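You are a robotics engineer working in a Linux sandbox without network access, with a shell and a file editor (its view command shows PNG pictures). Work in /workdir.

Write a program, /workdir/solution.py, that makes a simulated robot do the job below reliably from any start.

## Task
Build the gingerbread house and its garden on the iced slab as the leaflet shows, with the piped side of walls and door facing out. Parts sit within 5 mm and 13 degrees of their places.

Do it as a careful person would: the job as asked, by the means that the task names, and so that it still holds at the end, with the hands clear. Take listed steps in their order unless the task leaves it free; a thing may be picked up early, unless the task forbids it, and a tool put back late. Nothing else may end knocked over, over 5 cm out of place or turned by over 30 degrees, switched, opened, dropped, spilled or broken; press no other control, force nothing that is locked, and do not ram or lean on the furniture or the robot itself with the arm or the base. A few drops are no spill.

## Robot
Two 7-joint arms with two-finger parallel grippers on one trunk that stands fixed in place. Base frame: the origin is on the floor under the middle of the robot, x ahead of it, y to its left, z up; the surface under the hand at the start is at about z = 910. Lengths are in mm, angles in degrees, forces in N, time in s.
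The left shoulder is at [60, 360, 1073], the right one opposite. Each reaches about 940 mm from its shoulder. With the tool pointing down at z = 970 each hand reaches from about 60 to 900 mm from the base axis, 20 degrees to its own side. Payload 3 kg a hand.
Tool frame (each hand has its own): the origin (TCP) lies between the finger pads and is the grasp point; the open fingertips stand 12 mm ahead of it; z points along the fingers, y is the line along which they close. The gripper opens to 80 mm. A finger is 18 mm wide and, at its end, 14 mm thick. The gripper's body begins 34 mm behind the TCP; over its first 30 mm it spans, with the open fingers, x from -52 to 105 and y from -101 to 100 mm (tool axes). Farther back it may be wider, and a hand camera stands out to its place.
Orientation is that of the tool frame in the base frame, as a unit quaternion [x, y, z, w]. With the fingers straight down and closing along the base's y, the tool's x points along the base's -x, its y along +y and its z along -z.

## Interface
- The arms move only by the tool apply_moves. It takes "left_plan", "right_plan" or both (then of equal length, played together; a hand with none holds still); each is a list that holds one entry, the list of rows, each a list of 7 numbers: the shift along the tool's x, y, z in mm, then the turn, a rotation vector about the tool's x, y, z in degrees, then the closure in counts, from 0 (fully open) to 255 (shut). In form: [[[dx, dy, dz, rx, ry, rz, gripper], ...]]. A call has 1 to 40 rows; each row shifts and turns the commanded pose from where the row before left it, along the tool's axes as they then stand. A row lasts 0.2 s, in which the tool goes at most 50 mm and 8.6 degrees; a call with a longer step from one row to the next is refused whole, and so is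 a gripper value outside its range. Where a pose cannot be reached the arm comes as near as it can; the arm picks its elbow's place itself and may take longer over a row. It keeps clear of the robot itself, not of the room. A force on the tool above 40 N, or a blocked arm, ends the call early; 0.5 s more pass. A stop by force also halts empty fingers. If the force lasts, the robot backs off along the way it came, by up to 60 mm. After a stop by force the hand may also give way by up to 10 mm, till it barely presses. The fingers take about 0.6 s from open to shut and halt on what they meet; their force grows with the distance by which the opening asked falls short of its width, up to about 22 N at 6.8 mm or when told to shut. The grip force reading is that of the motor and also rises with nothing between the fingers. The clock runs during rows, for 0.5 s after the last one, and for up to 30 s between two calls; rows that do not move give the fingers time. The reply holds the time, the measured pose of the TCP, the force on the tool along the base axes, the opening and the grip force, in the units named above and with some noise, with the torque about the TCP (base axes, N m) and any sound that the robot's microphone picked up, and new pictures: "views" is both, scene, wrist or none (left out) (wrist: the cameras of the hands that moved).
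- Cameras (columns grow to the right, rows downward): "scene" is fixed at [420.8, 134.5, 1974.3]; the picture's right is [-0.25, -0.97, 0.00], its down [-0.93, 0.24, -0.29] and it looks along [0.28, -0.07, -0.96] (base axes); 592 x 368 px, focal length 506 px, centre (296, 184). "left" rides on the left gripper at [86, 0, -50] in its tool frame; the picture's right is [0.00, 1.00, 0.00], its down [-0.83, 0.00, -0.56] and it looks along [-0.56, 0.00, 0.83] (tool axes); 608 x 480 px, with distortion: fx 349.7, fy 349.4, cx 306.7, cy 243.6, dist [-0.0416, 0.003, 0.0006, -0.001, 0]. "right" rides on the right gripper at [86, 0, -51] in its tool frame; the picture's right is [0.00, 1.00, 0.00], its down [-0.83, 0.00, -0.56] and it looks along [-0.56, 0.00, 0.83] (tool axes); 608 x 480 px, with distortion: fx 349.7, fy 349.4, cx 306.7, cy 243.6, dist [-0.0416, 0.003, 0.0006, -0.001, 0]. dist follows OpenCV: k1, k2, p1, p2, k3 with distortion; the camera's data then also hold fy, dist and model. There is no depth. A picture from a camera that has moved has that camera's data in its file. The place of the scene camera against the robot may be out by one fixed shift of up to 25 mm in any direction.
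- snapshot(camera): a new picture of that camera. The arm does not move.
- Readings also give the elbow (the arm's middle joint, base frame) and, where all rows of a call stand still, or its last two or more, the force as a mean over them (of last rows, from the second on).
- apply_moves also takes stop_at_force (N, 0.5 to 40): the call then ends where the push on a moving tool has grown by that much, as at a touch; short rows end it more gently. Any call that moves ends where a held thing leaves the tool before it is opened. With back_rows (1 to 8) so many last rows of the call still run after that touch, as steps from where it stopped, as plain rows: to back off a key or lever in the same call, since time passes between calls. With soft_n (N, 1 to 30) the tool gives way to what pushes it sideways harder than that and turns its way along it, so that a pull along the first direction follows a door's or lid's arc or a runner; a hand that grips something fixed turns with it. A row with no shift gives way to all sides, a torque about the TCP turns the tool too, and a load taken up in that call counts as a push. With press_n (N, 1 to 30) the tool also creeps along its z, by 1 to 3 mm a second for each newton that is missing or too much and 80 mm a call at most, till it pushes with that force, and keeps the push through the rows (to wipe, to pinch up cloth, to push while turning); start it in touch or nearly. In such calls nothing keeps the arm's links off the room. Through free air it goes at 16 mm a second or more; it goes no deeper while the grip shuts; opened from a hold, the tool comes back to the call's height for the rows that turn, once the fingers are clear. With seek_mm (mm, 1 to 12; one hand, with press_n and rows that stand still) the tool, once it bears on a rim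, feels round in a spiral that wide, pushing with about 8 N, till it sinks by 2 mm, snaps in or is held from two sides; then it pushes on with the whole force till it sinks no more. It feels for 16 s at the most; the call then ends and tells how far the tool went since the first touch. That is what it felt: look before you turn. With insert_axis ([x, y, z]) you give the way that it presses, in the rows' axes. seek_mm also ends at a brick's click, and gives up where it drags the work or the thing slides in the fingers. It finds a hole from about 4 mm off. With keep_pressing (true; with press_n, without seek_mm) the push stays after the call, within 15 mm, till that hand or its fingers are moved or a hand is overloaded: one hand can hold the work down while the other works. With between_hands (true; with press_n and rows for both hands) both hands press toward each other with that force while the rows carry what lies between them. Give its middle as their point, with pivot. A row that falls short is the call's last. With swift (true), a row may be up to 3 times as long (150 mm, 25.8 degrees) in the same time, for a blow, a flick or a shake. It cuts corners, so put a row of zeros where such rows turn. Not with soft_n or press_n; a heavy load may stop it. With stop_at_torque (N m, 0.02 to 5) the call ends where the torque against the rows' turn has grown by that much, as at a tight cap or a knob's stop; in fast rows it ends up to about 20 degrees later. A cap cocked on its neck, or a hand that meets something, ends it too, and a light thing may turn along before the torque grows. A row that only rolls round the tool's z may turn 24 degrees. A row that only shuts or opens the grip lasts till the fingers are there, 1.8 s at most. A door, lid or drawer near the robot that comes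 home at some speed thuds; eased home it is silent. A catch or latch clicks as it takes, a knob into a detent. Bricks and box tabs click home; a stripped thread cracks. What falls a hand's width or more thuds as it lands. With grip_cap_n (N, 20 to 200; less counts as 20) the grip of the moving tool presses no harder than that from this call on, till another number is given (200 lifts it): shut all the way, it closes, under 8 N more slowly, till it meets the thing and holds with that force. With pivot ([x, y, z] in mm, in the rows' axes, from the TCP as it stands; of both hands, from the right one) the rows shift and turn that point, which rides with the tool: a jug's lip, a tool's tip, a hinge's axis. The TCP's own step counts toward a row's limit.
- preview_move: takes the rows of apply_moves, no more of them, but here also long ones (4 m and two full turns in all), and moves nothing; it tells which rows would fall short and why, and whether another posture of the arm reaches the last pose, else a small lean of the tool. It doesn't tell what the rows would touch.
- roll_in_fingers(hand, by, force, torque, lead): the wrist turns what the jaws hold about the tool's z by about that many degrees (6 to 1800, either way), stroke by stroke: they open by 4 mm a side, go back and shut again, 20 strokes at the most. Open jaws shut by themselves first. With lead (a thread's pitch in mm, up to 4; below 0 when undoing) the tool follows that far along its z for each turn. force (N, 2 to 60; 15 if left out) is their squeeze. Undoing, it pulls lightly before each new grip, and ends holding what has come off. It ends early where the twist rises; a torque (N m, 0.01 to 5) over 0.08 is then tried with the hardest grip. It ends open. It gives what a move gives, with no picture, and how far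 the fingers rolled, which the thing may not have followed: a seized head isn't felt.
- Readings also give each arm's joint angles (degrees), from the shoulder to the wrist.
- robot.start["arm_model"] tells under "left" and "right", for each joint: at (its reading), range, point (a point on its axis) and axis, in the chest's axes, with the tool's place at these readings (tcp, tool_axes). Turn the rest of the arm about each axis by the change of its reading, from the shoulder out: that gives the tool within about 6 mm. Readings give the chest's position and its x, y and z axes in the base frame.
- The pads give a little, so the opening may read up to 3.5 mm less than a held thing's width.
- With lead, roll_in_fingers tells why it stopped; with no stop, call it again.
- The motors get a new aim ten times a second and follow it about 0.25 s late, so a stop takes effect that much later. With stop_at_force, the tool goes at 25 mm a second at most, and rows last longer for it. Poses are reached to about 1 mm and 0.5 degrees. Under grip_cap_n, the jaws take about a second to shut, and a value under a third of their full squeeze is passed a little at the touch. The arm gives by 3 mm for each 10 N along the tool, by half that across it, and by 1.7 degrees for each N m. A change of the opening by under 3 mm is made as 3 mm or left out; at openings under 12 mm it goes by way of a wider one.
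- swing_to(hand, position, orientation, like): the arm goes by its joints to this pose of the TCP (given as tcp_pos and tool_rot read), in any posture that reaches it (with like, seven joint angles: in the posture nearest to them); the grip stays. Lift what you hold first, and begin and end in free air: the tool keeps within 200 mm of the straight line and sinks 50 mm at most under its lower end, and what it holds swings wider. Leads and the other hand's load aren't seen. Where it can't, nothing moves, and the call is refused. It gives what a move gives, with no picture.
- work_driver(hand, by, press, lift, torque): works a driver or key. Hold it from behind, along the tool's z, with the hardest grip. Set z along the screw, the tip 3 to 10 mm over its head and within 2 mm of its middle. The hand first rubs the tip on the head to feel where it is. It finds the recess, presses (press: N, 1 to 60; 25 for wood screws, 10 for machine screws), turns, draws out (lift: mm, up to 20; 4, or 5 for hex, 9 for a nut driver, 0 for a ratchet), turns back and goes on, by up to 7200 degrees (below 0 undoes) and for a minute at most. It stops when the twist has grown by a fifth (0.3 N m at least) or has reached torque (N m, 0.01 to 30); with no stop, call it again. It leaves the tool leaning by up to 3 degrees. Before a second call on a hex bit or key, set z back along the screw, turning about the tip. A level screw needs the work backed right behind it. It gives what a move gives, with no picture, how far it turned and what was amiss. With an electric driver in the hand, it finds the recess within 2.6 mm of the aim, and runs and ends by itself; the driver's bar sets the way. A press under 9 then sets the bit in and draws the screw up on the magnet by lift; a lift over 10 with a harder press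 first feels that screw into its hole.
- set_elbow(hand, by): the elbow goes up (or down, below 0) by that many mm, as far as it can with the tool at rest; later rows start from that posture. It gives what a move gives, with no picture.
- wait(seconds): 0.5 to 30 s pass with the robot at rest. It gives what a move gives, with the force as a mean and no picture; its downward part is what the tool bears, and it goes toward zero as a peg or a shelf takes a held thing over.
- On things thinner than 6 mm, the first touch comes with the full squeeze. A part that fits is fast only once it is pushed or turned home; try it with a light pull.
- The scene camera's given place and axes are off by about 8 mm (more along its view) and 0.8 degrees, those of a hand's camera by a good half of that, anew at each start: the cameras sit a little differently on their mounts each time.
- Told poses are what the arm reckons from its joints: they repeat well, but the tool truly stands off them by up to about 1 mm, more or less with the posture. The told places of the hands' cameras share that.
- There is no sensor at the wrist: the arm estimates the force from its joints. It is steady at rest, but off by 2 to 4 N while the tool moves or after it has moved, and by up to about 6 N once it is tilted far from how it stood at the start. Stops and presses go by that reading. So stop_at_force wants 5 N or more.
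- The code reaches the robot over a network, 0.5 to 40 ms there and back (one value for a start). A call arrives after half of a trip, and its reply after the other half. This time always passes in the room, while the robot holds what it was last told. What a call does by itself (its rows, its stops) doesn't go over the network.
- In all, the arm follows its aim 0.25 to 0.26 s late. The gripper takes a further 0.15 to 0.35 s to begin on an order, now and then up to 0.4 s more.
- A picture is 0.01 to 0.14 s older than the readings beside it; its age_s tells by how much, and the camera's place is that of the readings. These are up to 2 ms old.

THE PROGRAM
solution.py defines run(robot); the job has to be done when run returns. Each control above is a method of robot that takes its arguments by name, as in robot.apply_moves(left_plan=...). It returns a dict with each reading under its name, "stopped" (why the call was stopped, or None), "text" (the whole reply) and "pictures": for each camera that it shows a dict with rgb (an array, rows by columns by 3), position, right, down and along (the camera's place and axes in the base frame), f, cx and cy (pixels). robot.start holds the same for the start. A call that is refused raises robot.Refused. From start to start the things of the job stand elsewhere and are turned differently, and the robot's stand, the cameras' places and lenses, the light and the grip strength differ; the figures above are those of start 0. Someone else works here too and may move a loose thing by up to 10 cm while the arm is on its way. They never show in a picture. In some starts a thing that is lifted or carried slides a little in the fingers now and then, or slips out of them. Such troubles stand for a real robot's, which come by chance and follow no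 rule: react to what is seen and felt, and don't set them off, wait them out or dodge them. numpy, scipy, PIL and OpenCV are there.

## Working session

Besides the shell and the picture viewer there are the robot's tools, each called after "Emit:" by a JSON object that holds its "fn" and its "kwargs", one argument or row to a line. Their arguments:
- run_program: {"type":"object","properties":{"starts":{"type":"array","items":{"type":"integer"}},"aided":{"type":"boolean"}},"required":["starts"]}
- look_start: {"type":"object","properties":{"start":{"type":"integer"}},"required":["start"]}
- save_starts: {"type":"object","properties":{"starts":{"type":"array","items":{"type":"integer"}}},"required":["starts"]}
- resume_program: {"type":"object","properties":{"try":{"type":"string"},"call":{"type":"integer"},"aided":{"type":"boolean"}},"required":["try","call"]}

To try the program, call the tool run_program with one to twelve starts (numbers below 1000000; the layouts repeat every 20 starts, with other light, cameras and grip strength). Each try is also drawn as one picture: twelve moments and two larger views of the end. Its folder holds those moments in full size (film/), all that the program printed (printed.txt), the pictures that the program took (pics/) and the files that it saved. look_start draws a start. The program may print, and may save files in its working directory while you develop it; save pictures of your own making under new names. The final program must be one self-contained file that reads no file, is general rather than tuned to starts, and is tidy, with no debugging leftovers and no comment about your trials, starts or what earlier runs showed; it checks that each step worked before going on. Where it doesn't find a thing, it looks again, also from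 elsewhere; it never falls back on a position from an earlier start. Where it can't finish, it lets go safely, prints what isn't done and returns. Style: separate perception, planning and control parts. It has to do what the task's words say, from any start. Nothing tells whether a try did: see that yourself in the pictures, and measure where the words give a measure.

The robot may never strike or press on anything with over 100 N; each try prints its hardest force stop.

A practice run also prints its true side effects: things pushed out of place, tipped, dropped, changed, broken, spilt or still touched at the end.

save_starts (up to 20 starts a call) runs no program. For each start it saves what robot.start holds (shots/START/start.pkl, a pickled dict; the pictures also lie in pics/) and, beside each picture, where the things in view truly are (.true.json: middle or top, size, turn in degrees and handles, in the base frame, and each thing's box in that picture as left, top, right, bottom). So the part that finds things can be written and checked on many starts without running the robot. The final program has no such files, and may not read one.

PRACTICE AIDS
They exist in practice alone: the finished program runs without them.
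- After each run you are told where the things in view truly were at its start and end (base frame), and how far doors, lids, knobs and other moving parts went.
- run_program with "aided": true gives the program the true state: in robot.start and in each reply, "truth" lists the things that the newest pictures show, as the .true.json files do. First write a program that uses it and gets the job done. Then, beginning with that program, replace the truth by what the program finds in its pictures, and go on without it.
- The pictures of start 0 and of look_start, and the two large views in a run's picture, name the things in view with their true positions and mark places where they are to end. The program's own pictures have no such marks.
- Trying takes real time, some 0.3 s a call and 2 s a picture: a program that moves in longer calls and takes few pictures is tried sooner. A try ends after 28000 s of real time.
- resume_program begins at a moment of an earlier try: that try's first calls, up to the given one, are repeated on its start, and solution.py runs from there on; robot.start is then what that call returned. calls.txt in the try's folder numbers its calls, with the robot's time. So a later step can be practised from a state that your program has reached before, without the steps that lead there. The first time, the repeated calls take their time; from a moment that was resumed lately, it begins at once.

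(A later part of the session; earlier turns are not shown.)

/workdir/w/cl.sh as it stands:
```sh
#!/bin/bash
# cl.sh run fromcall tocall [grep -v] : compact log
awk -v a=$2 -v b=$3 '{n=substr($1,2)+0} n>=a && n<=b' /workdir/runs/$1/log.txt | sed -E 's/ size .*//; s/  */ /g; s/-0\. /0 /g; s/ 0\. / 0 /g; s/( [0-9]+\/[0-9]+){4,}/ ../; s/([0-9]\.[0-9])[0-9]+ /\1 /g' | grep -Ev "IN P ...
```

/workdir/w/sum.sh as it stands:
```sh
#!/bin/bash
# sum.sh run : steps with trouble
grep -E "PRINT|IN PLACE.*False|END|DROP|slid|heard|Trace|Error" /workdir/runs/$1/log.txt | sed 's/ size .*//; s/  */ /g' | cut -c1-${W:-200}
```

Emit:
{"fn": "run_program", "kwargs": {
  "starts": [175,176,177,178,179,182,183,184,194,187],
  "aided": true
}}

```text
start 175: the program ran to its end; ended at 1720 s after 1113 calls; force stops 0; side effects: none; picture: runs/048_start175/film.png
truly, at the start (base frame, mm): iced cake slab middle [779.0, -22.0, 919.0], turned -94.0 degrees; plain gable wall middle [831.0, 344.0, 968.0], turned -89.0 degrees; star gable wall middle [786.0, 343.0, 968.0], turned -89.0 degrees; gingerbread side wall middle [741.0, 343.0, 950.0], turned -89.0 degrees; gingerbread roof panel middle [825.0, -230.0, 944.0], turned -90.0 degrees; gingerbread fence middle [651.0, 342.0, 941.0], turned -89.0 degrees; peppermint stick middle [717.0, -225.0, 953.0], turned -90.0 degrees; gingerbread side wall middle [696.0, 342.0, 950.0], turned -89.0 degrees; gingerbread roof panel middle [825.0, -315.0, 944.0], turned -90.0 degrees; gingerbread fence middle [606.0, 341.0, 941.0], turned -89.0 degrees; peppermint stick middle [717.0, -275.0, 953.0], turned -90.0 degrees; wafer roll middle [805.0, -124.0, 934.0], turned -54.0 degrees; chocolate door middle [683.0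, 207.0, 947.0], turned -89.0 degrees; gingerbread chimney middle [717.0, -405.0, 977.0], turned -90.0 degrees; green tree biscuit middle [833.0, 209.0, 956.0], turned -89.0 degrees; white tree biscuit middle [758.0, 208.0, 961.0], turned -89.0 degrees
truly, at the end (base frame, mm): iced cake slab middle [767.0, -9.0, 919.0], turned -93.0 degrees; plain gable wall middle [853.0, -14.0, 966.0], turned 88.0 degrees; star gable wall middle [769.0, -10.0, 966.0], turned -92.0 degrees; gingerbread side wall middle [813.0, 35.0, 948.0], turned 177.0 degrees; gingerbread roof panel middle [814.0, 28.0, 1003.0], turned -92.0 degrees; gingerbread fence middle [667.0, 69.0, 939.0], turned 88.0 degrees; peppermint stick middle [664.0, 22.0, 951.0], turned -1.0 degrees; gingerbread side wall middle [808.0, -58.0, 948.0], turned -3.0 degrees; gingerbread roof panel middle [811.0, -52.0, 1003.0], turned -92.0 degrees; gingerbread fence middle [659.0, -78.0, 939.0], turned -93.0 degrees; peppermint stick middle [662.0, -30.0, 951.0], turned -171.0 degrees; wafer roll middle [810.0, -12.0, 1014.0], turned 88.0 degrees; chocolate door middle [757.0, -8.0, 945.0], turned -93.0 degrees; gingerbread chimney middle [817.0, -98.0, 975.0], turned 177.0 degrees; green tree biscuit middle [735.0, 86.0, 954.0], turned -92.0 degrees; white tree biscuit middle [736.0, 85.0, 959.0], turned -2.0 degrees
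3 prints; ['The house and its garden stand.']

start 176: the program ran to its end; ended at 5675 s after 2192 calls; force stops 0; side effects: none; picture: runs/048_start176/film.png
truly, at the start (base frame, mm): iced cake slab middle [781.0, 70.0, 919.0], turned -91.0 degrees; plain gable wall middle [858.0, 443.0, 968.0], turned -86.0 degrees; star gable wall middle [813.0, 440.0, 968.0], turned -86.0 degrees; gingerbread side wall middle [769.0, 436.0, 950.0], turned -86.0 degrees; gingerbread roof panel middle [792.0, -166.0, 944.0], turned -87.0 degrees; gingerbread fence middle [679.0, 429.0, 941.0], turned -86.0 degrees; peppermint stick middle [684.0, -167.0, 953.0], turned -87.0 degrees; gingerbread side wall middle [724.0, 433.0, 950.0], turned -86.0 degrees; gingerbread roof panel middle [797.0, -251.0, 944.0], turned -87.0 degrees; gingerbread fence middle [634.0, 426.0, 941.0], turned -86.0 degrees; peppermint stick middle [687.0, -217.0, 953.0], turned -87.0 degrees; wafer roll middle [812.0, -298.0, 928.0], turned 96.0 degrees; chocolate door middle [719.0, 297.0, 947.0], turned -86.0 degrees; gingerbread chimney middle [694.0, -347.0, 977.0], turned -87.0 degrees; green tree biscuit middle [869.0, 308.0, 956.0], turned -86.0 degrees; white tree biscuit middle [794.0, 303.0, 961.0], turned -86.0 degrees
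truly, at the end (base frame, mm): iced cake slab middle [689.0, 81.0, 919.0], turned -91.0 degrees; plain gable wall middle [850.0, 438.0, 968.0], turned -87.0 degrees; star gable wall middle [806.0, 437.0, 967.0], turned -87.0 degrees; gingerbread side wall middle [735.0, 126.0, 948.0], turned 178.0 degrees; gingerbread roof panel middle [792.0, -166.0, 944.0], turned -87.0 degrees; gingerbread fence middle [660.0, 429.0, 941.0], turned -87.0 degrees; peppermint stick middle [684.0, -167.0, 953.0], turned -87.0 degrees; gingerbread side wall middle [733.0, 34.0, 948.0], turned -1.0 degrees; gingerbread roof panel middle [740.0, 69.0, 942.0], turned 96.0 degrees; gingerbread fence middle [615.0, 427.0, 941.0], turned -87.0 degrees; peppermint stick middle [687.0, -217.0, 953.0], turned -87.0 degrees; wafer roll middle [812.0, -297.0, 929.0], turned 96.0 degrees; chocolate door middle [680.0, 81.0, 945.0], turned -91.0 degrees; gingerbread chimney middle [742.0, -6.0, 975.0], turned 92.0 degrees; green tree biscuit middle [847.0, 303.0, 956.0], turned -87.0 degrees; white tree biscuit middle [780.0, 300.0, 960.0], turned -87.0 degrees
26 prints; FAILED FAILED ['Setback (set in the right roof panel): no hand can take it to its place.']

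start 177: the program ran to its end; ended at 1646 s after 1084 calls; force stops 0; side effects: none; picture: runs/048_start177/film.png
truly, at the start (base frame, mm): iced cake slab middle [700.0, 35.0, 919.0], turned -90.0 degrees; plain gable wall middle [825.0, 407.0, 968.0], turned -99.0 degrees; star gable wall middle [781.0, 414.0, 968.0], turned -99.0 degrees; gingerbread side wall middle [736.0, 421.0, 950.0], turned -99.0 degrees; gingerbread roof panel middle [792.0, -179.0, 944.0], turned -92.0 degrees; gingerbread fence middle [648.0, 435.0, 941.0], turned -99.0 degrees; peppermint stick middle [685.0, -170.0, 953.0], turned -92.0 degrees; gingerbread side wall middle [692.0, 428.0, 950.0], turned -99.0 degrees; gingerbread roof panel middle [790.0, -264.0, 944.0], turned -92.0 degrees; gingerbread fence middle [603.0, 442.0, 941.0], turned -99.0 degrees; peppermint stick middle [683.0, -220.0, 953.0], turned -92.0 degrees; wafer roll middle [617.0, -387.0, 928.0], turned 89.0 degrees; chocolate door middle [656.0, 297.0, 947.0], turned -99.0 degrees; gingerbread chimney middle [679.0, -350.0, 977.0], turned -92.0 degrees; green tree biscuit middle [804.0, 274.0, 956.0], turned -99.0 degrees; white tree biscuit middle [730.0, 285.0, 961.0], turned -99.0 degrees
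truly, at the end (base frame, mm): iced cake slab middle [676.0, 39.0, 919.0], turned -90.0 degrees; plain gable wall middle [763.0, 39.0, 966.0], turned 90.0 degrees; star gable wall middle [679.0, 39.0, 966.0], turned -90.0 degrees; gingerbread side wall middle [721.0, 85.0, 948.0], turned -180.0 degrees; gingerbread roof panel middle [720.0, 79.0, 1003.0], turned -89.0 degrees; gingerbread fence middle [571.0, 112.0, 939.0], turned -90.0 degrees; peppermint stick middle [572.0, 64.0, 951.0], turned 87.0 degrees; gingerbread side wall middle [721.0, -7.0, 948.0], turned 1.0 degrees; gingerbread roof panel middle [721.0, -1.0, 1003.0], turned -90.0 degrees; gingerbread fence middle [572.0, -36.0, 939.0], turned -89.0 degrees; peppermint stick middle [572.0, 13.0, 951.0], turned 13.0 degrees; wafer roll middle [720.0, 39.0, 1014.0], turned 91.0 degrees; chocolate door middle [668.0, 39.0, 945.0], turned -89.0 degrees; gingerbread chimney middle [731.0, -47.0, 975.0], turned -90.0 degrees; green tree biscuit middle [640.0, 132.0, 954.0], turned -90.0 degrees; white tree biscuit middle [640.0, 132.0, 959.0], turned 0.0 degrees
2 prints; ['The house and its garden stand.']

start 178: the program ran to its end; ended at 4121 s after 1816 calls; force stops 0; side effects: none; picture: runs/048_start178/film.png
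truly, at the start (base frame, mm): iced cake slab middle [702.0, 89.0, 919.0], turned -91.0 degrees; plain gable wall middle [805.0, 439.0, 968.0], turned -95.0 degrees; star gable wall middle [760.0, 443.0, 968.0], turned -95.0 degrees; gingerbread side wall middle [715.0, 446.0, 950.0], turned -95.0 degrees; gingerbread roof panel middle [753.0, -121.0, 944.0], turned -91.0 degrees; gingerbread fence middle [626.0, 453.0, 941.0], turned -95.0 degrees; peppermint stick middle [645.0, -114.0, 953.0], turned -91.0 degrees; gingerbread side wall middle [671.0, 450.0, 950.0], turned -95.0 degrees; gingerbread roof panel middle [751.0, -206.0, 944.0], turned -91.0 degrees; gingerbread fence middle [581.0, 457.0, 941.0], turned -95.0 degrees; peppermint stick middle [644.0, -164.0, 953.0], turned -91.0 degrees; wafer roll middle [491.0, -255.0, 923.0], turned 44.0 degrees; chocolate door middle [645.0, 317.0, 947.0], turned -95.0 degrees; gingerbread chimney middle [641.0, -294.0, 977.0], turned -91.0 degrees; green tree biscuit middle [794.0, 305.0, 956.0], turned -95.0 degrees; white tree biscuit middle [720.0, 311.0, 961.0], turned -95.0 degrees
truly, at the end (base frame, mm): iced cake slab middle [694.0, 90.0, 919.0], turned -91.0 degrees; plain gable wall middle [796.0, 88.0, 964.0], turned 89.0 degrees; star gable wall middle [678.0, 90.0, 964.0], turned -91.0 degrees; gingerbread side wall middle [740.0, 141.0, 948.0], turned 179.0 degrees; gingerbread roof panel middle [738.0, 124.0, 982.0], turned -93.0 degrees; gingerbread fence middle [626.0, 454.0, 941.0], turned -95.0 degrees; peppermint stick middle [645.0, -114.0, 953.0], turned -91.0 degrees; gingerbread side wall middle [739.0, 38.0, 948.0], turned -1.0 degrees; gingerbread roof panel middle [737.0, 56.0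, 981.0], turned 90.0 degrees; gingerbread fence middle [581.0, 457.0, 941.0], turned -95.0 degrees; peppermint stick middle [644.0, -164.0, 953.0], turned -91.0 degrees; wafer roll middle [739.0, 90.0, 971.0], turned -91.0 degrees; chocolate door middle [678.0, 91.0, 946.0], turned -91.0 degrees; gingerbread chimney middle [748.0, 3.0, 975.0], turned 89.0 degrees; green tree biscuit middle [794.0, 305.0, 956.0], turned -95.0 degrees; white tree biscuit middle [719.0, 311.0, 961.0], turned -95.0 degrees
26 prints; FAILED FAILED FAILED ['Setback (set in the wafer roll): it is nowhere to be seen.']

start 179: the program ran to its end; ended at 1621 s after 1083 calls; force stops 0; side effects: none; picture: runs/048_start179/film.png
truly, at the start (base frame, mm): iced cake slab middle [666.0, -61.0, 919.0], turned -90.0 degrees; plain gable wall middle [782.0, 317.0, 968.0], turned -83.0 degrees; star gable wall middle [737.0, 312.0, 968.0], turned -83.0 degrees; gingerbread side wall middle [693.0, 306.0, 950.0], turned -83.0 degrees; gingerbread roof panel middle [780.0, -284.0, 944.0], turned -95.0 degrees; gingerbread fence middle [603.0, 295.0, 941.0], turned -83.0 degrees; peppermint stick middle [673.0, -270.0, 953.0], turned -95.0 degrees; gingerbread side wall middle [648.0, 301.0, 950.0], turned -83.0 degrees; gingerbread roof panel middle [773.0, -369.0, 944.0], turned -95.0 degrees; gingerbread fence middle [559.0, 290.0, 941.0], turned -83.0 degrees; peppermint stick middle [669.0, -320.0, 953.0], turned -95.0 degrees; wafer roll middle [658.0, -562.0, 916.0], turned -108.0 degrees; chocolate door middle [650.0, 165.0, 947.0], turned -83.0 degrees; gingerbread chimney middle [658.0, -450.0, 977.0], turned -95.0 degrees; green tree biscuit middle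 [799.0, 183.0, 956.0], turned -83.0 degrees; white tree biscuit middle [724.0, 174.0, 961.0], turned -83.0 degrees
truly, at the end (base frame, mm): iced cake slab middle [654.0, -50.0, 919.0], turned -90.0 degrees; plain gable wall middle [741.0, -51.0, 966.0], turned 90.0 degrees; star gable wall middle [657.0, -50.0, 966.0], turned -90.0 degrees; gingerbread side wall middle [699.0, -4.0, 948.0], turned 180.0 degrees; gingerbread roof panel middle [699.0, -11.0, 1003.0], turned -90.0 degrees; gingerbread fence middle [551.0, 24.0, 939.0], turned -90.0 degrees; peppermint stick middle [550.0, -24.0, 951.0], turned -4.0 degrees; gingerbread side wall middle [698.0, -96.0, 948.0], turned -1.0 degrees; gingerbread roof panel middle [699.0, -90.0, 1003.0], turned 90.0 degrees; gingerbread fence middle [550.0, -124.0, 939.0], turned -90.0 degrees; peppermint stick middle [550.0, -76.0, 951.0], turned -87.0 degrees; wafer roll middle [698.0, -50.0, 1014.0], turned 90.0 degrees; chocolate door middle [646.0, -50.0, 945.0], turned -90.0 degrees; gingerbread chimney middle [708.0, -136.0, 975.0], turned -90.0 degrees; green tree biscuit middle [619.0, 43.0, 954.0], turned -89.0 degrees; white tree biscuit middle [620.0, 44.0, 959.0], turned 0.0 degrees
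2 prints; ['The house and its garden stand.']

start 182: the program ran to its end; ended at 1857 s after 1157 calls; force stops 0; side effects: none; picture: runs/048_start182/film.png
truly, at the start (base frame, mm): iced cake slab middle [722.0, -63.0, 919.0], turned -91.0 degrees; plain gable wall middle [860.0, 339.0, 968.0], turned -84.0 degrees; star gable wall middle [815.0, 334.0, 968.0], turned -84.0 degrees; gingerbread side wall middle [770.0, 329.0, 950.0], turned -84.0 degrees; gingerbread roof panel middle [825.0, -280.0, 944.0], turned -90.0 degrees; gingerbread fence middle [681.0, 319.0, 941.0], turned -84.0 degrees; peppermint stick middle [717.0, -275.0, 953.0], turned -90.0 degrees; gingerbread side wall middle [725.0, 324.0, 950.0], turned -84.0 degrees; gingerbread roof panel middle [825.0, -365.0, 944.0], turned -90.0 degrees; gingerbread fence middle [636.0, 314.0, 941.0], turned -84.0 degrees; peppermint stick middle [717.0, -325.0, 953.0], turned -90.0 degrees; wafer roll middle [628.0, -154.0, 934.0], turned -54.0 degrees; chocolate door middle [725.0, 188.0, 947.0], turned -84.0 degrees; gingerbread chimney middle [717.0, -455.0, 977.0], turned -90.0 degrees; green tree biscuit middle [874.0, 205.0, 956.0], turned -84.0 degrees; white tree biscuit middle [800.0, 196.0, 961.0], turned -84.0 degrees
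truly, at the end (base frame, mm): iced cake slab middle [712.0, -52.0, 919.0], turned -91.0 degrees; plain gable wall middle [799.0, -54.0, 966.0], turned 89.0 degrees; star gable wall middle [715.0, -52.0, 966.0], turned -91.0 degrees; gingerbread side wall middle [757.0, -7.0, 948.0], turned 179.0 degrees; gingerbread roof panel middle [758.0, -13.0, 1003.0], turned -91.0 degrees; gingerbread fence middle [610.0, 25.0, 939.0], turned 89.0 degrees; peppermint stick middle [609.0, -24.0, 951.0], turned 81.0 degrees; gingerbread side wall middle [755.0, -98.0, 948.0], turned -2.0 degrees; gingerbread roof panel middle [756.0, -93.0, 1003.0], turned -91.0 degrees; gingerbread fence middle [607.0, -123.0, 939.0], turned -91.0 degrees; peppermint stick middle [608.0, -75.0, 951.0], turned 170.0 degrees; wafer roll middle [757.0, -53.0, 1014.0], turned -91.0 degrees; chocolate door middle [704.0, -51.0, 945.0], turned -91.0 degrees; gingerbread chimney middle [765.0, -139.0, 975.0], turned 179.0 degrees; green tree biscuit middle [679.0, 43.0, 954.0], turned -92.0 degrees; white tree biscuit middle [679.0, 43.0, 959.0], turned -1.0 degrees
1 prints; ['The house and its garden stand.']

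start 183: the program ran to its end; ended at 1782 s after 1146 calls; force stops 0; side effects: none; picture: runs/048_start183/film.png
truly, at the start (base frame, mm): iced cake slab middle [699.0, -14.0, 919.0], turned -95.0 degrees; plain gable wall middle [781.0, 392.0, 968.0], turned -78.0 degrees; star gable wall middle [737.0, 382.0, 968.0], turned -78.0 degrees; gingerbread side wall middle [693.0, 373.0, 950.0], turned -78.0 degrees; gingerbread roof panel middle [781.0, -228.0, 944.0], turned -91.0 degrees; gingerbread fence middle [605.0, 355.0, 941.0], turned -78.0 degrees; peppermint stick middle [673.0, -221.0, 953.0], turned -91.0 degrees; gingerbread side wall middle [649.0, 364.0, 950.0], turned -78.0 degrees; gingerbread roof panel middle [779.0, -313.0, 944.0], turned -91.0 degrees; gingerbread fence middle [561.0, 345.0, 941.0], turned -78.0 degrees; peppermint stick middle [672.0, -271.0, 953.0], turned -91.0 degrees; wafer roll middle [889.0, -341.0, 916.0], turned -16.0 degrees; chocolate door middle [662.0, 229.0, 947.0], turned -78.0 degrees; gingerbread chimney middle [669.0, -401.0, 977.0], turned -91.0 degrees; green tree biscuit middle [809.0, 259.0, 956.0], turned -78.0 degrees; white tree biscuit middle [735.0, 244.0, 961.0], turned -78.0 degrees
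truly, at the end (base frame, mm): iced cake slab middle [688.0, -3.0, 919.0], turned -94.0 degrees; plain gable wall middle [774.0, -10.0, 966.0], turned 86.0 degrees; star gable wall middle [690.0, -4.0, 966.0], turned -94.0 degrees; gingerbread roof panel middle [734.0, 32.0, 1003.0], turned -94.0 degrees; gingerbread fence middle [589.0, 78.0, 939.0], turned 86.0 degrees; peppermint stick middle [586.0, 30.0, 951.0], turned 74.0 degrees; gingerbread side wall middle [729.0, -53.0, 948.0], turned -4.0 degrees; gingerbread roof panel middle [730.0, -47.0, 1003.0], turned -94.0 degrees; gingerbread fence middle [578.0, -69.0, 939.0], turned -94.0 degrees; peppermint stick middle [582.0, -22.0, 951.0], turned -113.0 degrees; wafer roll middle [732.0, -7.0, 1014.0], turned -94.0 degrees; chocolate door middle [679.0, -3.0, 945.0], turned -94.0 degrees; gingerbread chimney middle [736.0, -93.0, 975.0], turned -94.0 degrees; green tree biscuit middle [659.0, 93.0, 954.0], turned -94.0 degrees; white tree biscuit middle [659.0, 94.0, 959.0], turned -4.0 degrees; red gumdrop middle [632.0, -39.0, 932.0], turned 118.0 degrees
3 prints; ['The house and its garden stand.']

start 184: the program ran to its end; ended at 1903 s after 1196 calls; force stops 0; side effects: none; picture: runs/048_start184/film.png
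truly, at the start (base frame, mm): iced cake slab middle [732.0, 19.0, 919.0], turned -89.0 degrees; plain gable wall middle [782.0, 429.0, 968.0], turned -84.0 degrees; star gable wall middle [737.0, 425.0, 968.0], turned -84.0 degrees; gingerbread side wall middle [692.0, 420.0, 950.0], turned -84.0 degrees; gingerbread roof panel middle [775.0, -180.0, 944.0], turned -90.0 degrees; gingerbread fence middle [603.0, 411.0, 941.0], turned -84.0 degrees; peppermint stick middle [667.0, -175.0, 953.0], turned -90.0 degrees; gingerbread side wall middle [648.0, 416.0, 950.0], turned -84.0 degrees; gingerbread roof panel middle [775.0, -265.0, 944.0], turned -90.0 degrees; gingerbread fence middle [558.0, 407.0, 941.0], turned -84.0 degrees; peppermint stick middle [667.0, -225.0, 953.0], turned -90.0 degrees; wafer roll middle [547.0, -461.0, 916.0], turned 52.0 degrees; chocolate door middle [646.0, 280.0, 947.0], turned -84.0 degrees; gingerbread chimney middle [667.0, -355.0, 977.0], turned -90.0 degrees; green tree biscuit middle [795.0, 295.0, 956.0], turned -84.0 degrees; white tree biscuit middle [720.0, 287.0, 961.0], turned -84.0 degrees
truly, at the end (base frame, mm): iced cake slab middle [718.0, 32.0, 919.0], turned -88.0 degrees; plain gable wall middle [805.0, 34.0, 966.0], turned 91.0 degrees; star gable wall middle [721.0, 32.0, 966.0], turned -88.0 degrees; gingerbread side wall middle [761.0, 79.0, 948.0], turned -178.0 degrees; gingerbread roof panel middle [761.0, 72.0, 1003.0], turned -89.0 degrees; gingerbread fence middle [612.0, 102.0, 939.0], turned -88.0 degrees; peppermint stick middle [613.0, 55.0, 951.0], turned 29.0 degrees; gingerbread side wall middle [764.0, -13.0, 948.0], turned 2.0 degrees; gingerbread roof panel middle [764.0, -7.0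, 1003.0], turned -89.0 degrees; gingerbread fence middle [616.0, -45.0, 939.0], turned -88.0 degrees; peppermint stick middle [614.0, 3.0, 951.0], turned 28.0 degrees; wafer roll middle [763.0, 33.0, 1014.0], turned -89.0 degrees; chocolate door middle [710.0, 32.0, 945.0], turned -88.0 degrees; gingerbread chimney middle [775.0, -52.0, 975.0], turned -178.0 degrees; green tree biscuit middle [680.0, 125.0, 954.0], turned -88.0 degrees; white tree biscuit middle [680.0, 124.0, 959.0], turned 1.0 degrees
3 prints; ['The house and its garden stand.']

start 194: the program ran to its end; ended at 1632 s after 1073 calls; force stops 0; side effects: none; picture: runs/048_start194/film.png
truly, at the start (base frame, mm): iced cake slab middle [725.0, 27.0, 919.0], turned -94.0 degrees; plain gable wall middle [788.0, 430.0, 968.0], turned -85.0 degrees; star gable wall middle [744.0, 426.0, 968.0], turned -85.0 degrees; gingerbread side wall middle [699.0, 422.0, 950.0], turned -85.0 degrees; gingerbread roof panel middle [764.0, -187.0, 944.0], turned -88.0 degrees; gingerbread fence middle [609.0, 415.0, 941.0], turned -85.0 degrees; peppermint stick middle [655.0, -185.0, 953.0], turned -88.0 degrees; gingerbread side wall middle [654.0, 419.0, 950.0], turned -85.0 degrees; gingerbread roof panel middle [766.0, -272.0, 944.0], turned -88.0 degrees; gingerbread fence middle [564.0, 412.0, 941.0], turned -85.0 degrees; peppermint stick middle [657.0, -235.0, 953.0], turned -88.0 degrees; wafer roll middle [692.0, -462.0, 916.0], turned -26.0 degrees; chocolate door middle [650.0, 283.0, 947.0], turned -85.0 degrees; gingerbread chimney middle [661.0, -365.0, 977.0], turned -88.0 degrees; green tree biscuit middle [799.0, 295.0, 956.0], turned -85.0 degrees; white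 tree biscuit middle [724.0, 289.0, 961.0], turned -85.0 degrees
truly, at the end (base frame, mm): iced cake slab middle [712.0, 29.0, 919.0], turned -93.0 degrees; plain gable wall middle [799.0, 23.0, 966.0], turned 87.0 degrees; star gable wall middle [715.0, 28.0, 966.0], turned -93.0 degrees; gingerbread side wall middle [759.0, 72.0, 948.0], turned 176.0 degrees; gingerbread roof panel middle [760.0, 66.0, 1003.0], turned -93.0 degrees; gingerbread fence middle [613.0, 109.0, 939.0], turned 86.0 degrees; peppermint stick middle [610.0, 61.0, 951.0], turned 37.0 degrees; gingerbread side wall middle [753.0, -20.0, 948.0], turned -4.0 degrees; gingerbread roof panel middle [754.0, -14.0, 1003.0], turned -93.0 degrees; gingerbread fence middle [604.0, -38.0, 939.0], turned -93.0 degrees; peppermint stick middle [607.0, 10.0, 951.0], turned 16.0 degrees; wafer roll middle [758.0, 26.0, 1014.0], turned 87.0 degrees; chocolate door middle [704.0, 30.0, 945.0], turned -93.0 degrees; gingerbread chimney middle [762.0, -59.0, 975.0], turned 177.0 degrees; green tree biscuit middle [682.0, 126.0, 954.0], turned -93.0 degrees; white tree biscuit middle [682.0, 125.0, 959.0], turned -4.0 degrees
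1 prints; ['The house and its garden stand.']

start 187: the program ran to its end; ended at 3023 s after 1225 calls; force stops 0; side effects: none; picture: runs/048_start187/film.png
truly, at the start (base frame, mm): iced cake slab middle [685.0, 40.0, 919.0], turned -91.0 degrees; plain gable wall middle [806.0, 437.0, 968.0], turned -86.0 degrees; star gable wall middle [761.0, 434.0, 968.0], turned -86.0 degrees; gingerbread side wall middle [716.0, 431.0, 950.0], turned -86.0 degrees; gingerbread roof panel middle [775.0, -180.0, 944.0], turned -90.0 degrees; gingerbread fence middle [626.0, 425.0, 941.0], turned -86.0 degrees; peppermint stick middle [667.0, -175.0, 953.0], turned -90.0 degrees; gingerbread side wall middle [671.0, 428.0, 950.0], turned -86.0 degrees; gingerbread roof panel middle [775.0, -265.0, 944.0], turned -90.0 degrees; gingerbread fence middle [581.0, 422.0, 941.0], turned -86.0 degrees; peppermint stick middle [667.0, -225.0, 953.0], turned -90.0 degrees; wafer roll middle [693.0, -427.0, 916.0], turned 109.0 degrees; chocolate door middle [665.0, 292.0, 947.0], turned -86.0 degrees; gingerbread chimney middle [667.0, -355.0, 977.0], turned -90.0 degrees; green tree biscuit middle [815.0, 302.0, 956.0], turned -86.0 degrees; white tree biscuit middle [740.0, 297.0, 961.0], turned -86.0 degrees
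truly, at the end (base frame, mm): iced cake slab middle [679.0, 44.0, 919.0], turned -92.0 degrees; plain gable wall middle [879.0, 140.0, 913.0], turned 87.0 degrees; star gable wall middle [696.0, 44.0, 964.0], turned -92.0 degrees; gingerbread side wall middle [716.0, 436.0, 954.0], turned -86.0 degrees; gingerbread roof panel middle [775.0, -180.0, 944.0], turned -90.0 degrees; gingerbread fence middle [626.0, 425.0, 941.0], turned -86.0 degrees; peppermint stick middle [667.0, -175.0, 953.0], turned -90.0 degrees; gingerbread side wall middle [671.0, 428.0, 950.0], turned -87.0 degrees; gingerbread roof panel middle [731.0, 3.0, 982.0], turned -120.0 degrees; gingerbread fence middle [581.0, 422.0, 941.0], turned -86.0 degrees; peppermint stick middle [667.0, -225.0, 953.0], turned -90.0 degrees; wafer roll middle [693.0, -427.0, 916.0], turned 109.0 degrees; chocolate door middle [670.0, 45.0, 945.0], turned -92.0 degrees; gingerbread chimney middle [731.0, -43.0, 975.0], turned -92.0 degrees; green tree biscuit middle [815.0, 302.0, 956.0], turned -86.0 degrees; white tree biscuit middle [740.0, 297.0, 961.0], turned -86.0 degrees
26 prints; FAILED FAILED FAILED ['FAILED']
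```

```bash
cd /workdir; for s in 176 178 187; do echo == $s; w/sum.sh 048_start$s | head -14; done
```

```text
== 176
[135 75s] slid slab [-96. 16. 0.] [-74.38 10.53 -0. ] -1.403201339355935
[150 77s] slid slab [-24. 0. 0.] [-93.84 10.87 -0. ] -1.400098066642314
[165 81s] slid rack [-24. 0. 0.] [-20.18 -2.27 -0. ] 2.93861643721248
[255 203s] PRINT Setback (set in the plain gable): no hand can take it to its place.
[335 314s] PRINT Setback (set in the plain gable): no hand can take it to its place.
[415 436s] PRINT Setback (set in the plain gable): no hand can take it to its place.
[495 555s] PRINT Setback (set in the plain gable): no hand can take it to its place.
[575 666s] PRINT Setback (set in the plain gable): no hand can take it to its place.
[655 776s] PRINT Setback (set in the plain gable): no hand can take it to its place.
[655 776s] PRINT FAILED set in the plain gable
[745 887s] PRINT Setback (set in the star gable): no hand can take it to its place.
[842 996s] PRINT Setback (set in the star gable): no hand can take it to its place.
[942 1108s] PRINT Setback (set in the star gable): no hand can take it to its place.
[1042 1218s] PRINT Setback (set in the star gable): no hand can take it to its place.
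== 178
[135 82s] slid slab [-16. 0. 0.] [-7.87 0.78 0. ] -0.39359672578403576
[184 89s] IN PLACE plain gable False [0. 0.] [0. 0. 0.] belief-truth [-13.56 0.28 2.5 ]
[184 89s] PRINT Setback (set in the plain gable): it is not seen in its place after it was let go.
[335 132s] PRINT Setback (lowering the left side wall): it stopped 7 mm and 0 degrees from its place.
[541 165s] IN PLACE door False [0. 0.] [0. 0. 0.] belief-truth [ 5.23 -0.67 -0. ]
[541 165s] PRINT Setback (set in the door): it is not seen in its place after it was let go.
[558 170s] IN PLACE plain gable False [17.19 22.76] [17.05 -0.7 -2.07] belief-truth [-1.35 0.95 0.43]
[558 172s] IN PLACE star gable False [0. 0.] [0. 0. 0.] belief-truth [11.74 0.37 1.5 ]
[594 239s] PRINT Setback (set in the door): it leans, and no hand can get at it.
[643 287s] IN PLACE star gable False [0. 0.] [0. 0. 0.] belief-truth [17.61 0.22 1.5 ]
[650 305s] PRINT Setback (set in the door): it leans, and no hand can get at it.
[693 364s] IN PLACE star gable False [0. 0.] [0. 0. 0.] belief-truth [17.66 0.19 1.5 ]
[700 380s] PRINT Setback (set in the door): it leans, and no hand can get at it.
[741 420s] IN PLACE star gable False [0. 0.] [0. 0. 0.] belief-truth [17.69 0.31 1.5 ]
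== 187
[67 70s] slid slab [-16. 8. 0.] [-9.86 3.84 -0. ] -1.3744775358097208
[213 107s] PRINT Setback (lowering the left side wall): it stopped 15 mm and 1 degrees from its place.
[255 122s] PRINT Setback (lowering the left side wall): it stopped 9 mm and 0 degrees from its place.
[259 122s] PRINT Setback (put the left side wall back): the left hand has lost its hold.
[263 122s] PRINT Setback (set in the left side wall): it does not go in as it is held.
[286 130s] IN PLACE plain gable False [0. 0.] [0. 0. 0.] belief-truth [-43.71 1.89 38.5 ]
[331 163s] PRINT Setback (set in the left side wall): the fingers find no hold on it.
[391 200s] PRINT Setback (set in the left side wall): the fingers find no hold on it.
[451 260s] PRINT Setback (set in the left side wall): no hand can take it as it lies.
[472 269s] IN PLACE star gable False [0. 0.] [0. 0. 0.] belief-truth [-13.87 -0.38 2.5 ]
[479 286s] PRINT Setback (set in the left side wall): no hand can take it as it lies.
[498 294s] IN PLACE star gable False [0. 0.] [0. 0. 0.] belief-truth [-13.87 -0.27 2.5 ]
[505 310s] PRINT Setback (set in the left side wall): no hand can take it as it lies.
[505 310s] PRINT FAILED set in the left side wall
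```

```bash
cd /workdir; for s in 175 177 179 182 183 184 194; do echo == $s; w/sum.sh 048_start$s | head -8; done
```

```text
== 175
[121 74s] slid slab [-136. 24. 0.] [-98.09 17.41 0. ] -2.476960157975454
[135 77s] slid slab [-40. 0. 0.] [-129.8 17.85 0. ] -2.2533476876544554
[714 194s] PRINT Setback (lowering the red gumdrop): the right hand has lost its hold.
[715 194s] PRINT Setback (set in the red gumdrop): it slipped out of the fingers.
[889 255s] slid slab [122.31 -4.85 0. ] [-12.33 12.63 0. ] -2.5614861490222998
[1113 329s] PRINT The house and its garden stand.
[1113 329s] END 1720.3
== 177
[88 72s] PRINT Setback (ready the yellow gumdrop): it is no longer where it was.
[139 87s] slid slab [-32. 8. 0.] [-17.95 3.28 -0. ] 0.26591640613880235
[153 90s] slid slab [-16. 0. 0.] [-24.96 3.45 -0. ] 0.20360722918737428
[1084 296s] PRINT The house and its garden stand.
[1084 296s] END 1646.0
== 179
[68 68s] PRINT Setback (ready the red gumdrop): the right hand has lost its hold.
[121 78s] slid slab [-48. 16. 0.] [-36.51 10.76 -0. ] -0.03362043107527514
[135 81s] slid slab [-16. 0. 0.] [-41.5 11.24 -0. ] 0.0828381079705669
[851 217s] slid slab [33.49 0.05 -0. ] [-12.42 11.76 -0. ] -0.14607312211003376
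[1083 296s] PRINT The house and its garden stand.
[1083 296s] END 1620.5
== 182
[183 95s] slid slab [-104. 16. 0.] [-94.44 12.69 0. ] -1.1153935110506878
[199 99s] slid rack [-24. 0. 0.] [-25.5 0.45 0. ] 5.88833250412835
[930 308s] slid slab [86.65 -1.73 0. ] [-9.84 11.07 0. ] -1.3108527098956773
[1157 432s] PRINT The house and its garden stand.
[1157 432s] END 1856.9
== 183
[67 66s] slid slab [-56. 16. 0.] [-46.5 13.32 -0. ] -4.251135991711883
[576 144s] IN PLACE green tree False [0. 0.] [0. 0. 0.] belief-truth [-9.29 0.49 1.5 ]
[576 144s] PRINT Setback (set in the green tree): it is not seen in its place after it was let go.
[653 178s] IN PLACE green tree False [0. 0.] [0. 0. 0.] belief-truth [-9.2 1.16 1.5 ]
[653 178s] PRINT Setback (set in the green tree): it is not seen in its place after it was let go.
[937 263s] slid slab [39.26 -2.95 -0. ] [-10.76 10.46 -0. ] -4.269706481494291
[1146 340s] PRINT The house and its garden stand.
[1146 340s] END 1782.5
== 184
[164 91s] slid slab [-72. 8. 0.] [-24.24 3.3 0. ] 1.4831523307367172
[177 94s] slid slab [-48. 0. 0.] [-33.96 3.84 0. ] 1.8715763047464107
[192 97s] slid slab [-32. 16. 0.] [-54.81 12.59 0. ] 1.4599397986527747
[204 100s] slid slab [-16. 0. 0.] [-59.22 13.35 0. ] 1.635776156173518
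[835 223s] PRINT Setback (lowering the green gumdrop): the right hand has lost its hold.
[847 223s] PRINT Setback (set in the green gumdrop): it slipped out of the fingers.
[971 272s] slid slab [50.8 1.43 0. ] [-13.5 15.08 0. ] 1.6322187573064468
[1196 348s] PRINT The house and its garden stand.
== 194
[100 71s] slid slab [-64. 8. 0.] [-32.74 3.58 0. ] -3.958605680476348
[114 74s] slid slab [-32. 0. 0.] [-42.84 3.71 0. ] -3.7309580801166806
[127 77s] slid slab [-24. 0. 0.] [-58.33 4.43 0. ] -3.4466252034654667
[838 219s] slid slab [50.4 -3.05 0. ] [-13.28 1.72 0. ] -3.6525424733072915
[1073 299s] PRINT The house and its garden stand.
[1073 299s] END 1631.9
```

```bash
cd /workdir; W=200 w/cl.sh 048_start176 100 260 | head -60
```

```text
[105 69s] feel right short 0.9 [0.9 0.4 3.1]
[117 71s] recognise [38, 39, 40] yellow gumdrop 0.9 .. [ 602.0 -277.0 933.82] x [-0.9 0.2 -0.01] z [-0.0 0 1. ] 
[117 71s] ===== set in the plain gable
[121 72s] recognise [41, 42] plain gable 0.9 .. [858.2 443.3 968.14] x [ 1. 0.0 0 ] z [0. 0 1.] belief-truth [0.2 0.3 0.14]
[126 74s] TEXT ["stopped in row 9 (left hand): the force on the tool changed by as much as was asked; the commanded pose now lies on the row's line, as far along as the tool got"]
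[126 74s] feel left short 4.4 [ 0.4 -1. 0.6]
[131 74s] press left [-5.2 1.7 17.1] [698.3 71.3 940.4]
[135 75s] slid slab [-96. 16. 0.] [-74.3 10.5 0 ] -1.403201339355935
[140 76s] TEXT ["stopped in row 8 (left hand): the force on the tool changed by as much as was asked; the commanded pose now lies on the row's line, as far along as the tool got"]
[140 76s] feel left short 4.7 [-0.3 -1.2 0.3]
[146 76s] press left [-2.4 0.6 18.1] [624.7 81. 940.3]
[150 77s] slid slab [-24. 0 0.] [-93.8 10.8 0 ] -1.400098066642314
[155 79s] TEXT ["stopped in row 9 (left hand): the force on the tool changed by as much as was asked; the commanded pose now lies on the row's line, as far along as the tool got"]
[155 79s] feel left short 4.3 [ 0 -1.8 1.2]
[159 79s] press left [-3.2 -1.2 17.8] [653.7 292.3 942.3]
[165 81s] slid rack [-24. 0 0.] [-20.1 -2.2 0 ] 2.93861643721248
[169 83s] recognise [50, 51] plain gable 0.1 .. [843.3 438.6 959.08] x [-0.9 -0.0 0.11] z [0.1 0.0 0.99] belief-truth [-3.6 0.6 -7.92]
[179 94s] recognise [54, 55, 56] plain gable 0.8 .. [846.5 438.9 967.67] x [ 0.9 0.0 -0.25] z [0.2 0.0 0.97] belief-truth [-0.4 0.9 0.67]
[179 97s] plan plain gable NONE
[179 101s] plan plain gable NONE
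[179 104s] plan plain gable NONE
[179 111s] SHOVE plain gable left [ 850.1 441.0 1015.06] [ 0.3 0.1 -0.94] [-188.2 -179.3 0 ] 3
[185 111s] TEXT ["stopped in row 7 (left hand): the force on the tool changed by as much as was asked; the commanded pose now lies on the row's line, as far along as the tool got"]
[185 111s] feel left short 13.1 [ 0.2 -1.4 1.4]
[195 114s] recognise [60, 61] plain gable 0.8 .. [846.3 438.8 967.48] x [ 0.9 0.0 -0.24] z [0.2 0.0 0.97] belief-truth [-0.7 0.8 -0.52]
[195 119s] plan plain gable NONE
[195 123s] plan plain gable NONE
[195 127s] plan plain gable NONE
[195 133s] SHOVE plain gable left [ 850.5 438.8 1014.88] [ 0.3 0 -0.94] [-188.2 -179.3 0 ] 3
[201 134s] TEXT ["stopped in row 7 (left hand): the force on the tool changed by as much as was asked; the commanded pose now lies on the row's line, as far along as the tool got"]
[201 134s] feel left short 12.4 [ 1.5 -1.4 0.8]
[211 137s] recognise [65, 66] plain gable 0.8 .. [846.4 438.6 967.38] x [ 0.9 0.0 -0.24] z [0.2 0.0 0.97] belief-truth [-0.5 0.6 -0.62]
[211 142s] plan plain gable NONE
[211 146s] plan plain gable NONE
[211 150s] plan plain gable NONE
[211 156s] SHOVE plain gable left [ 850.6 438.6 1014.79] [ 0.3 0 -0.94] [-188.2 -179.3 0 ] 3
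[217 157s] TEXT ["stopped in row 7 (left hand): the force on the tool changed by as much as was asked; the commanded pose now lies on the row's line, as far along as the tool got"]
[217 157s] feel left short 12.5 [ 0.8 -2.3 1.3]
[227 161s] recognise [70, 71] plain gable 0.8 .. [846.6 438.8 967.32] x [ 0.9 0.0 -0.24] z [0.2 0.0 0.97] belief-truth [-0.3 0.8 -0.68]
[227 165s] plan plain gable NONE
[227 169s] plan plain gable NONE
[227 173s] plan plain gable NONE
[227 179s] SHOVE plain gable left [ 850.3 440.9 1014.73] [ 0.3 0.1 -0.94] [-188.2 -179.3 0 ] 3
[233 179s] TEXT ["stopped in row 6 (left hand): the force on the tool changed by as much as was asked; the commanded pose now lies on the row's line, as far along as the tool got"]
[233 179s] feel left short 14.1 [-0.3 -1.5 1.1]
[243 183s] recognise [75, 76] plain gable 0.8 .. [846.5 438.7 967.39] x [ 0.9 0.0 -0.24] z [0.2 0.0 0.97] belief-truth [-0.4 0.7 -0.61]
[243 187s] plan plain gable NONE
[243 190s] plan plain gable NONE
[243 194s] plan plain gable NONE
[243 200s] SHOVE plain gable left [ 850.1 440.9 1014.79] [ 0.3 0.1 -0.94] [-188.2 -179.3 0 ] 3
[249 201s] TEXT ["stopped in row 7 (left hand): the force on the tool changed by as much as was asked; the commanded pose now lies on the row's line, as far along as the tool got"]
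[249 201s] feel left short 13.7 [-0.3 -0.3 1.2]
[255 203s] PRINT Setback (set in the plain gable): no hand can take it to its place.
[255 203s] ===== set in the plain gable
[259 204s] recognise [80, 81] plain gable 0.8 .. [846.4 438.6 967.31] x [ 0.9 0.0 -0.24] z [0.2 0.0 0.97] belief-truth [-0.5 0.6 -0.69]
[259 208s] plan plain gable NONE
[259 211s] plan plain gable NONE
[259 215s] plan plain gable NONE
[259 221s] SHOVE plain gable left [ 850.6 438.6 1014.71] [ 0.3 0 -0.94] [-188.2 -179.3 0 ] 3
```

```bash
cd /workdir; sed -n '/===== set in the plain gable/,/===== set in the star/p' runs/048_start178/log.txt | sed -E 's/( [0-9]+\/[0-9]+){4,}/ ../; s/ size .*//; s/  */ /g' | cut -c1-230 | head -60
```

```text
[114 78s] ===== set in the plain gable
[118 79s] recognise [41, 42] plain gable 0.87 .. [805.05 439.47 968.17] x [ 1. -0.08 -0. ] z [ 0. -0. 1.] belief-truth [0.05 0.47 0.17]
[120 80s] TEXT ['left hand out of reach, approached as far as the arm can: row 1 (row 1: the arm is stretched; short by 5.0 mm and 1.0 degrees)']
[124 80s] fit [43] slab 437/437 d[-0.5 -0.34 0. 0. -0. -0.02]
[126 80s] TEXT ["stopped in row 10 (left hand): the force on the tool changed by as much as was asked; the commanded pose now lies on the row's line, as far along as the tool got"]
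[126 80s] feel left short 4.5 [ 2.4 -0.8 0.1]
[131 80s] press left [ 1.2 -0.3 17.2] [621. 88.1 940.2]
[135 80s] fit [44] slab 155/723 d[-3.37 1.09 0. 0. -0. 0.3 ]
[135 82s] fit [44] slab 723/723 d[ 0.63 0.49 0. 0. -0. -0.39]
[135 82s] slid slab [-16. 0. 0.] [-7.87 0.78 0. ] -0.39359672578403576
[139 85s] recognise [45, 46] plain gable 0.87 .. [805.09 439.52 968.24] x [ 1. -0.08 -0. ] z [ 0. -0. 1.] belief-truth [0.09 0.52 0.24]
[139 85s] plan plain gable | left g0.2 c0.8 gap19 at[ 0. 0. 72.] z[ 0.02 0.26 -0.97] | left g0.2 c0.0 gap25 at[ 0. 0. 72.] z[-0. -0.26 -0.97]
[141 85s] fit [45, 46, 47] plain gable 174/203+170/191+54/73 d[-0.05 0.05 0.22 0.05 -0.19 0.04]
[143 85s] opening left 19 18.6 0.1
[145 85s] feel left short 0.3 [2.2 0.5 0.8]
[147 85s] opening left 0 6.1 19.5
[153 86s] fit [48] slab 687/697 d[ 0.47 0.12 0. -0. -0. -0.02]
[157 87s] fit [49, 50] plain gable 135/146+27/51 d[ 1.03 0.63 0.86 -0.37 0.12 -0.08] slab 686/697+423/424 d[-0.54 -0.31 0. 0. -0. 0.01]
[157 87s] measured [-2.53 -1.72 31.8 0.15 0.19 0.4 ] in hand [ 1.03 0.63 0.86 -0.37 0.12 -0.08] belief-truth [ 0.62 1.19 -0.7 ]
[164 87s] fit [51, 52] plain gable 96/101+36/42 d[-0.33 0.49 0.47 0.13 -0.12 0.1 ] slab 635/647+390/391 d[ 0.14 0.16 0. 0. -0. -0.01]
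[164 87s] measured [ 1.69 1.17 10.43 0.28 -0.33 -0.41] in hand [ 0.69 0.49 1.33 0.13 -0. 0.1 ] belief-truth [ 0.94 0.59 -1.07]
[167 88s] fit [53, 54] plain gable 91/103+40/51 d[ 0.25 0.93 -0.18 0.31 -0.07 0.11] slab 643/654+380/381 d[-0.05 -0.35 -0. 0. -0. -0.01]
[167 88s] measured [-0.19 -0.31 11.45 -0.13 -0.41 0.05] in hand [ 0.94 0.92 1.15 0.31 -0.07 0.11] belief-truth [-0.16 0.37 -1.05]
[173 88s] feel left short 0.8 [ 1.4 -2.1 0.3]
[175 88s] fit [55, 56] plain gable 86/92+33/42 d[-0.29 0.39 0.1 0.16 -0.01 0.05] slab 605/616+359/359 d[ 0.02 0.21 0. 0. -0. 0. ]
[175 88s] measured [-0.22 0. -0.67 -0.05 0.13 0.11] in hand [ 0.65 0.38 1.25 0.16 -0.08 0.05] belief-truth [ 0.45 0.33 -0.17]
[178 88s] opening left 12 12.2 0.1
[180 88s] opening left 25 25.1 0.1
[184 89s] fit [57, 58] plain gable 20/117+6/41 d[ 2.44 -2.6 2.36 3.24 -1.98 1.32] slab 643/652+470/471 d[ 0.1 -0.1 -0. 0. -0. -0. ]
[184 89s] IN PLACE plain gable False [0. 0.] [0. 0. 0.] belief-truth [-13.56 0.28 2.5 ]
[184 89s] PRINT Setback (set in the plain gable): it is not seen in its place after it was let go.
[184 89s] ===== set in the plain gable
[188 90s] recognise [59, 60] plain gable 0.92 .. [795.28 89.04 964.18] x [-0.95 0.01 0.33] z [0.33 0. 0.95] belief-truth [0.28 0.04 0.18]
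[191 91s] fit [61] slab 639/639 d[-0.2 0.37 -0. 0. -0. 0.01]
[197 100s] recognise [62, 63, 64] plain gable 0.91 .. [795.19 89.07 963.92] x [-0.94 0.01 0.33] z [ 0.33 -0. 0.94] belief-truth [ 0.19 0.07 -0.08]
[197 103s] plan plain gable | left g4.7 c3.6 gap25 at[ 0. -44.11 40.85] z[-0.24 -0.71 -0.67] | left g4.7 c0.0 gap25 at[ 0. -44.11 40.85] z[-0.01 -0.71 -0.71]
[199 104s] fit [62, 63, 64, 65] plain gable 104/113+103/114+96/112+80/92 d[-0.02 0.04 -0.63 0.06 0.4 -0.05]
[201 104s] opening left 25 25.3 0.1
[203 104s] feel left short 0.7 [4.5 0.2 1.4]
[205 104s] opening left 0 6.0 27.1
[211 105s] fit [66] slab 393/394 d[ 0.42 -0.21 0. 0. 0. 0. ]
[215 106s] fit [67, 68] plain gable 135/149+59/93 d[-0.41 -0.62 -0.31 0.49 -0.51 0.27] slab 434/434+377/378 d[-0.21 -0.13 0. 0. 0. 0.03]
[215 106s] measured [-1.75 -0.75 31.28 -0.37 0.33 0.19] in hand [-0.41 -0.62 -0.31 0.49 -0.51 0.27] belief-truth [ 0.94 0.76 -0.22]
[222 106s] fit [69, 70] plain gable 87/109+59/94 d[-0.12 -0.43 0.14 0.21 0.17 0.02] slab 387/388+307/307 d[-0.07 0.02 0. 0. -0. -0.01]
[222 106s] fit [69] plain gable 93/105 d[ 0.66 0. -0.57 -0. 0.23 0. ]
[222 107s] fit [69, 70] plain gable 88/109+59/94 d[-0.81 -0.43 0.74 0.21 -0.04 0.02] slab 387/388+307/307 d[-0.07 0.01 0. 0. -0. -0.01]
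[222 107s] fit [69] plain gable 71/104 d[ 0.97 0. -0.78 -0. 15.09 0. ]
[222 107s] fit [69, 70] plain gable 87/105+59/94 d[-1.1 -0.43 0.96 0.2 0.08 0.02] slab 387/388+307/307 d[-0.07 0.01 0. 0. -0. -0.01]
[222 107s] fit [69] plain gable 95/105 d[ 0.56 0. -0.54 -0. -14.74 0. ]
[222 108s] fit [69, 70] plain gable 87/105+59/94 d[-0.7 -0.43 0.72 0.21 -0.09 0.02] slab 387/388+307/307 d[-0.07 0.02 0. 0. -0. -0.01]
[222 108s] fit [69] plain gable 93/105 d[ 0.62 0. -8.55 -0. 0.23 0. ]
[222 108s] fit [69, 70] plain gable 87/105+59/94 d[-0.79 -0.43 0.72 0.21 -0.06 0.02] slab 387/388+307/307 d[-0.07 0.01 0. 0. -0. -0.01]
[222 108s] fit [69] plain gable 9/100 d[ 2.27 -0. -1.09 -0. 2.03 0. ]
[222 109s] fit [69, 70] plain gable 18/104+97/101 d[-1.96 -0.17 -3.66 0.05 8.94 -0.08] slab 356/357+307/307 d[ 0.01 -0.02 0. 0. -0. -0.01]
[222 109s] fit [69] plain gable 95/105 d[ 2.69 0. -8.29 -0. -14.79 0. ]
[222 109s] fit [69, 70] plain gable 87/105+59/94 d[-0.79 -0.43 0.73 0.21 -0.03 0.02] slab 387/388+307/307 d[-0.07 0.02 0. 0. -0. -0.01]
[222 109s] fit [69] plain gable 93/105 d[ 8.63 0. -0.59 -0. 0.23 0. ]
[222 110s] fit [69, 70] plain gable 88/109+59/94 d[-0.78 -0.42 0.74 0.2 -0.04 0.02] slab 387/388+307/307 d[-0.07 0.01 0. 0. -0. -0.01]
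[222 110s] fit [69] plain gable 12/102 d[ 0.85 -0. -5.33 0. -4.97 -0. ]
[222 110s] fit [69, 70] plain gable 32/105+89/96 d[ 7.29 -0.43 2.54 -0.08 18.94 0.12] slab 363/364+307/307 d[-0.07 0.07 0. 0. -0. -0.01]
```

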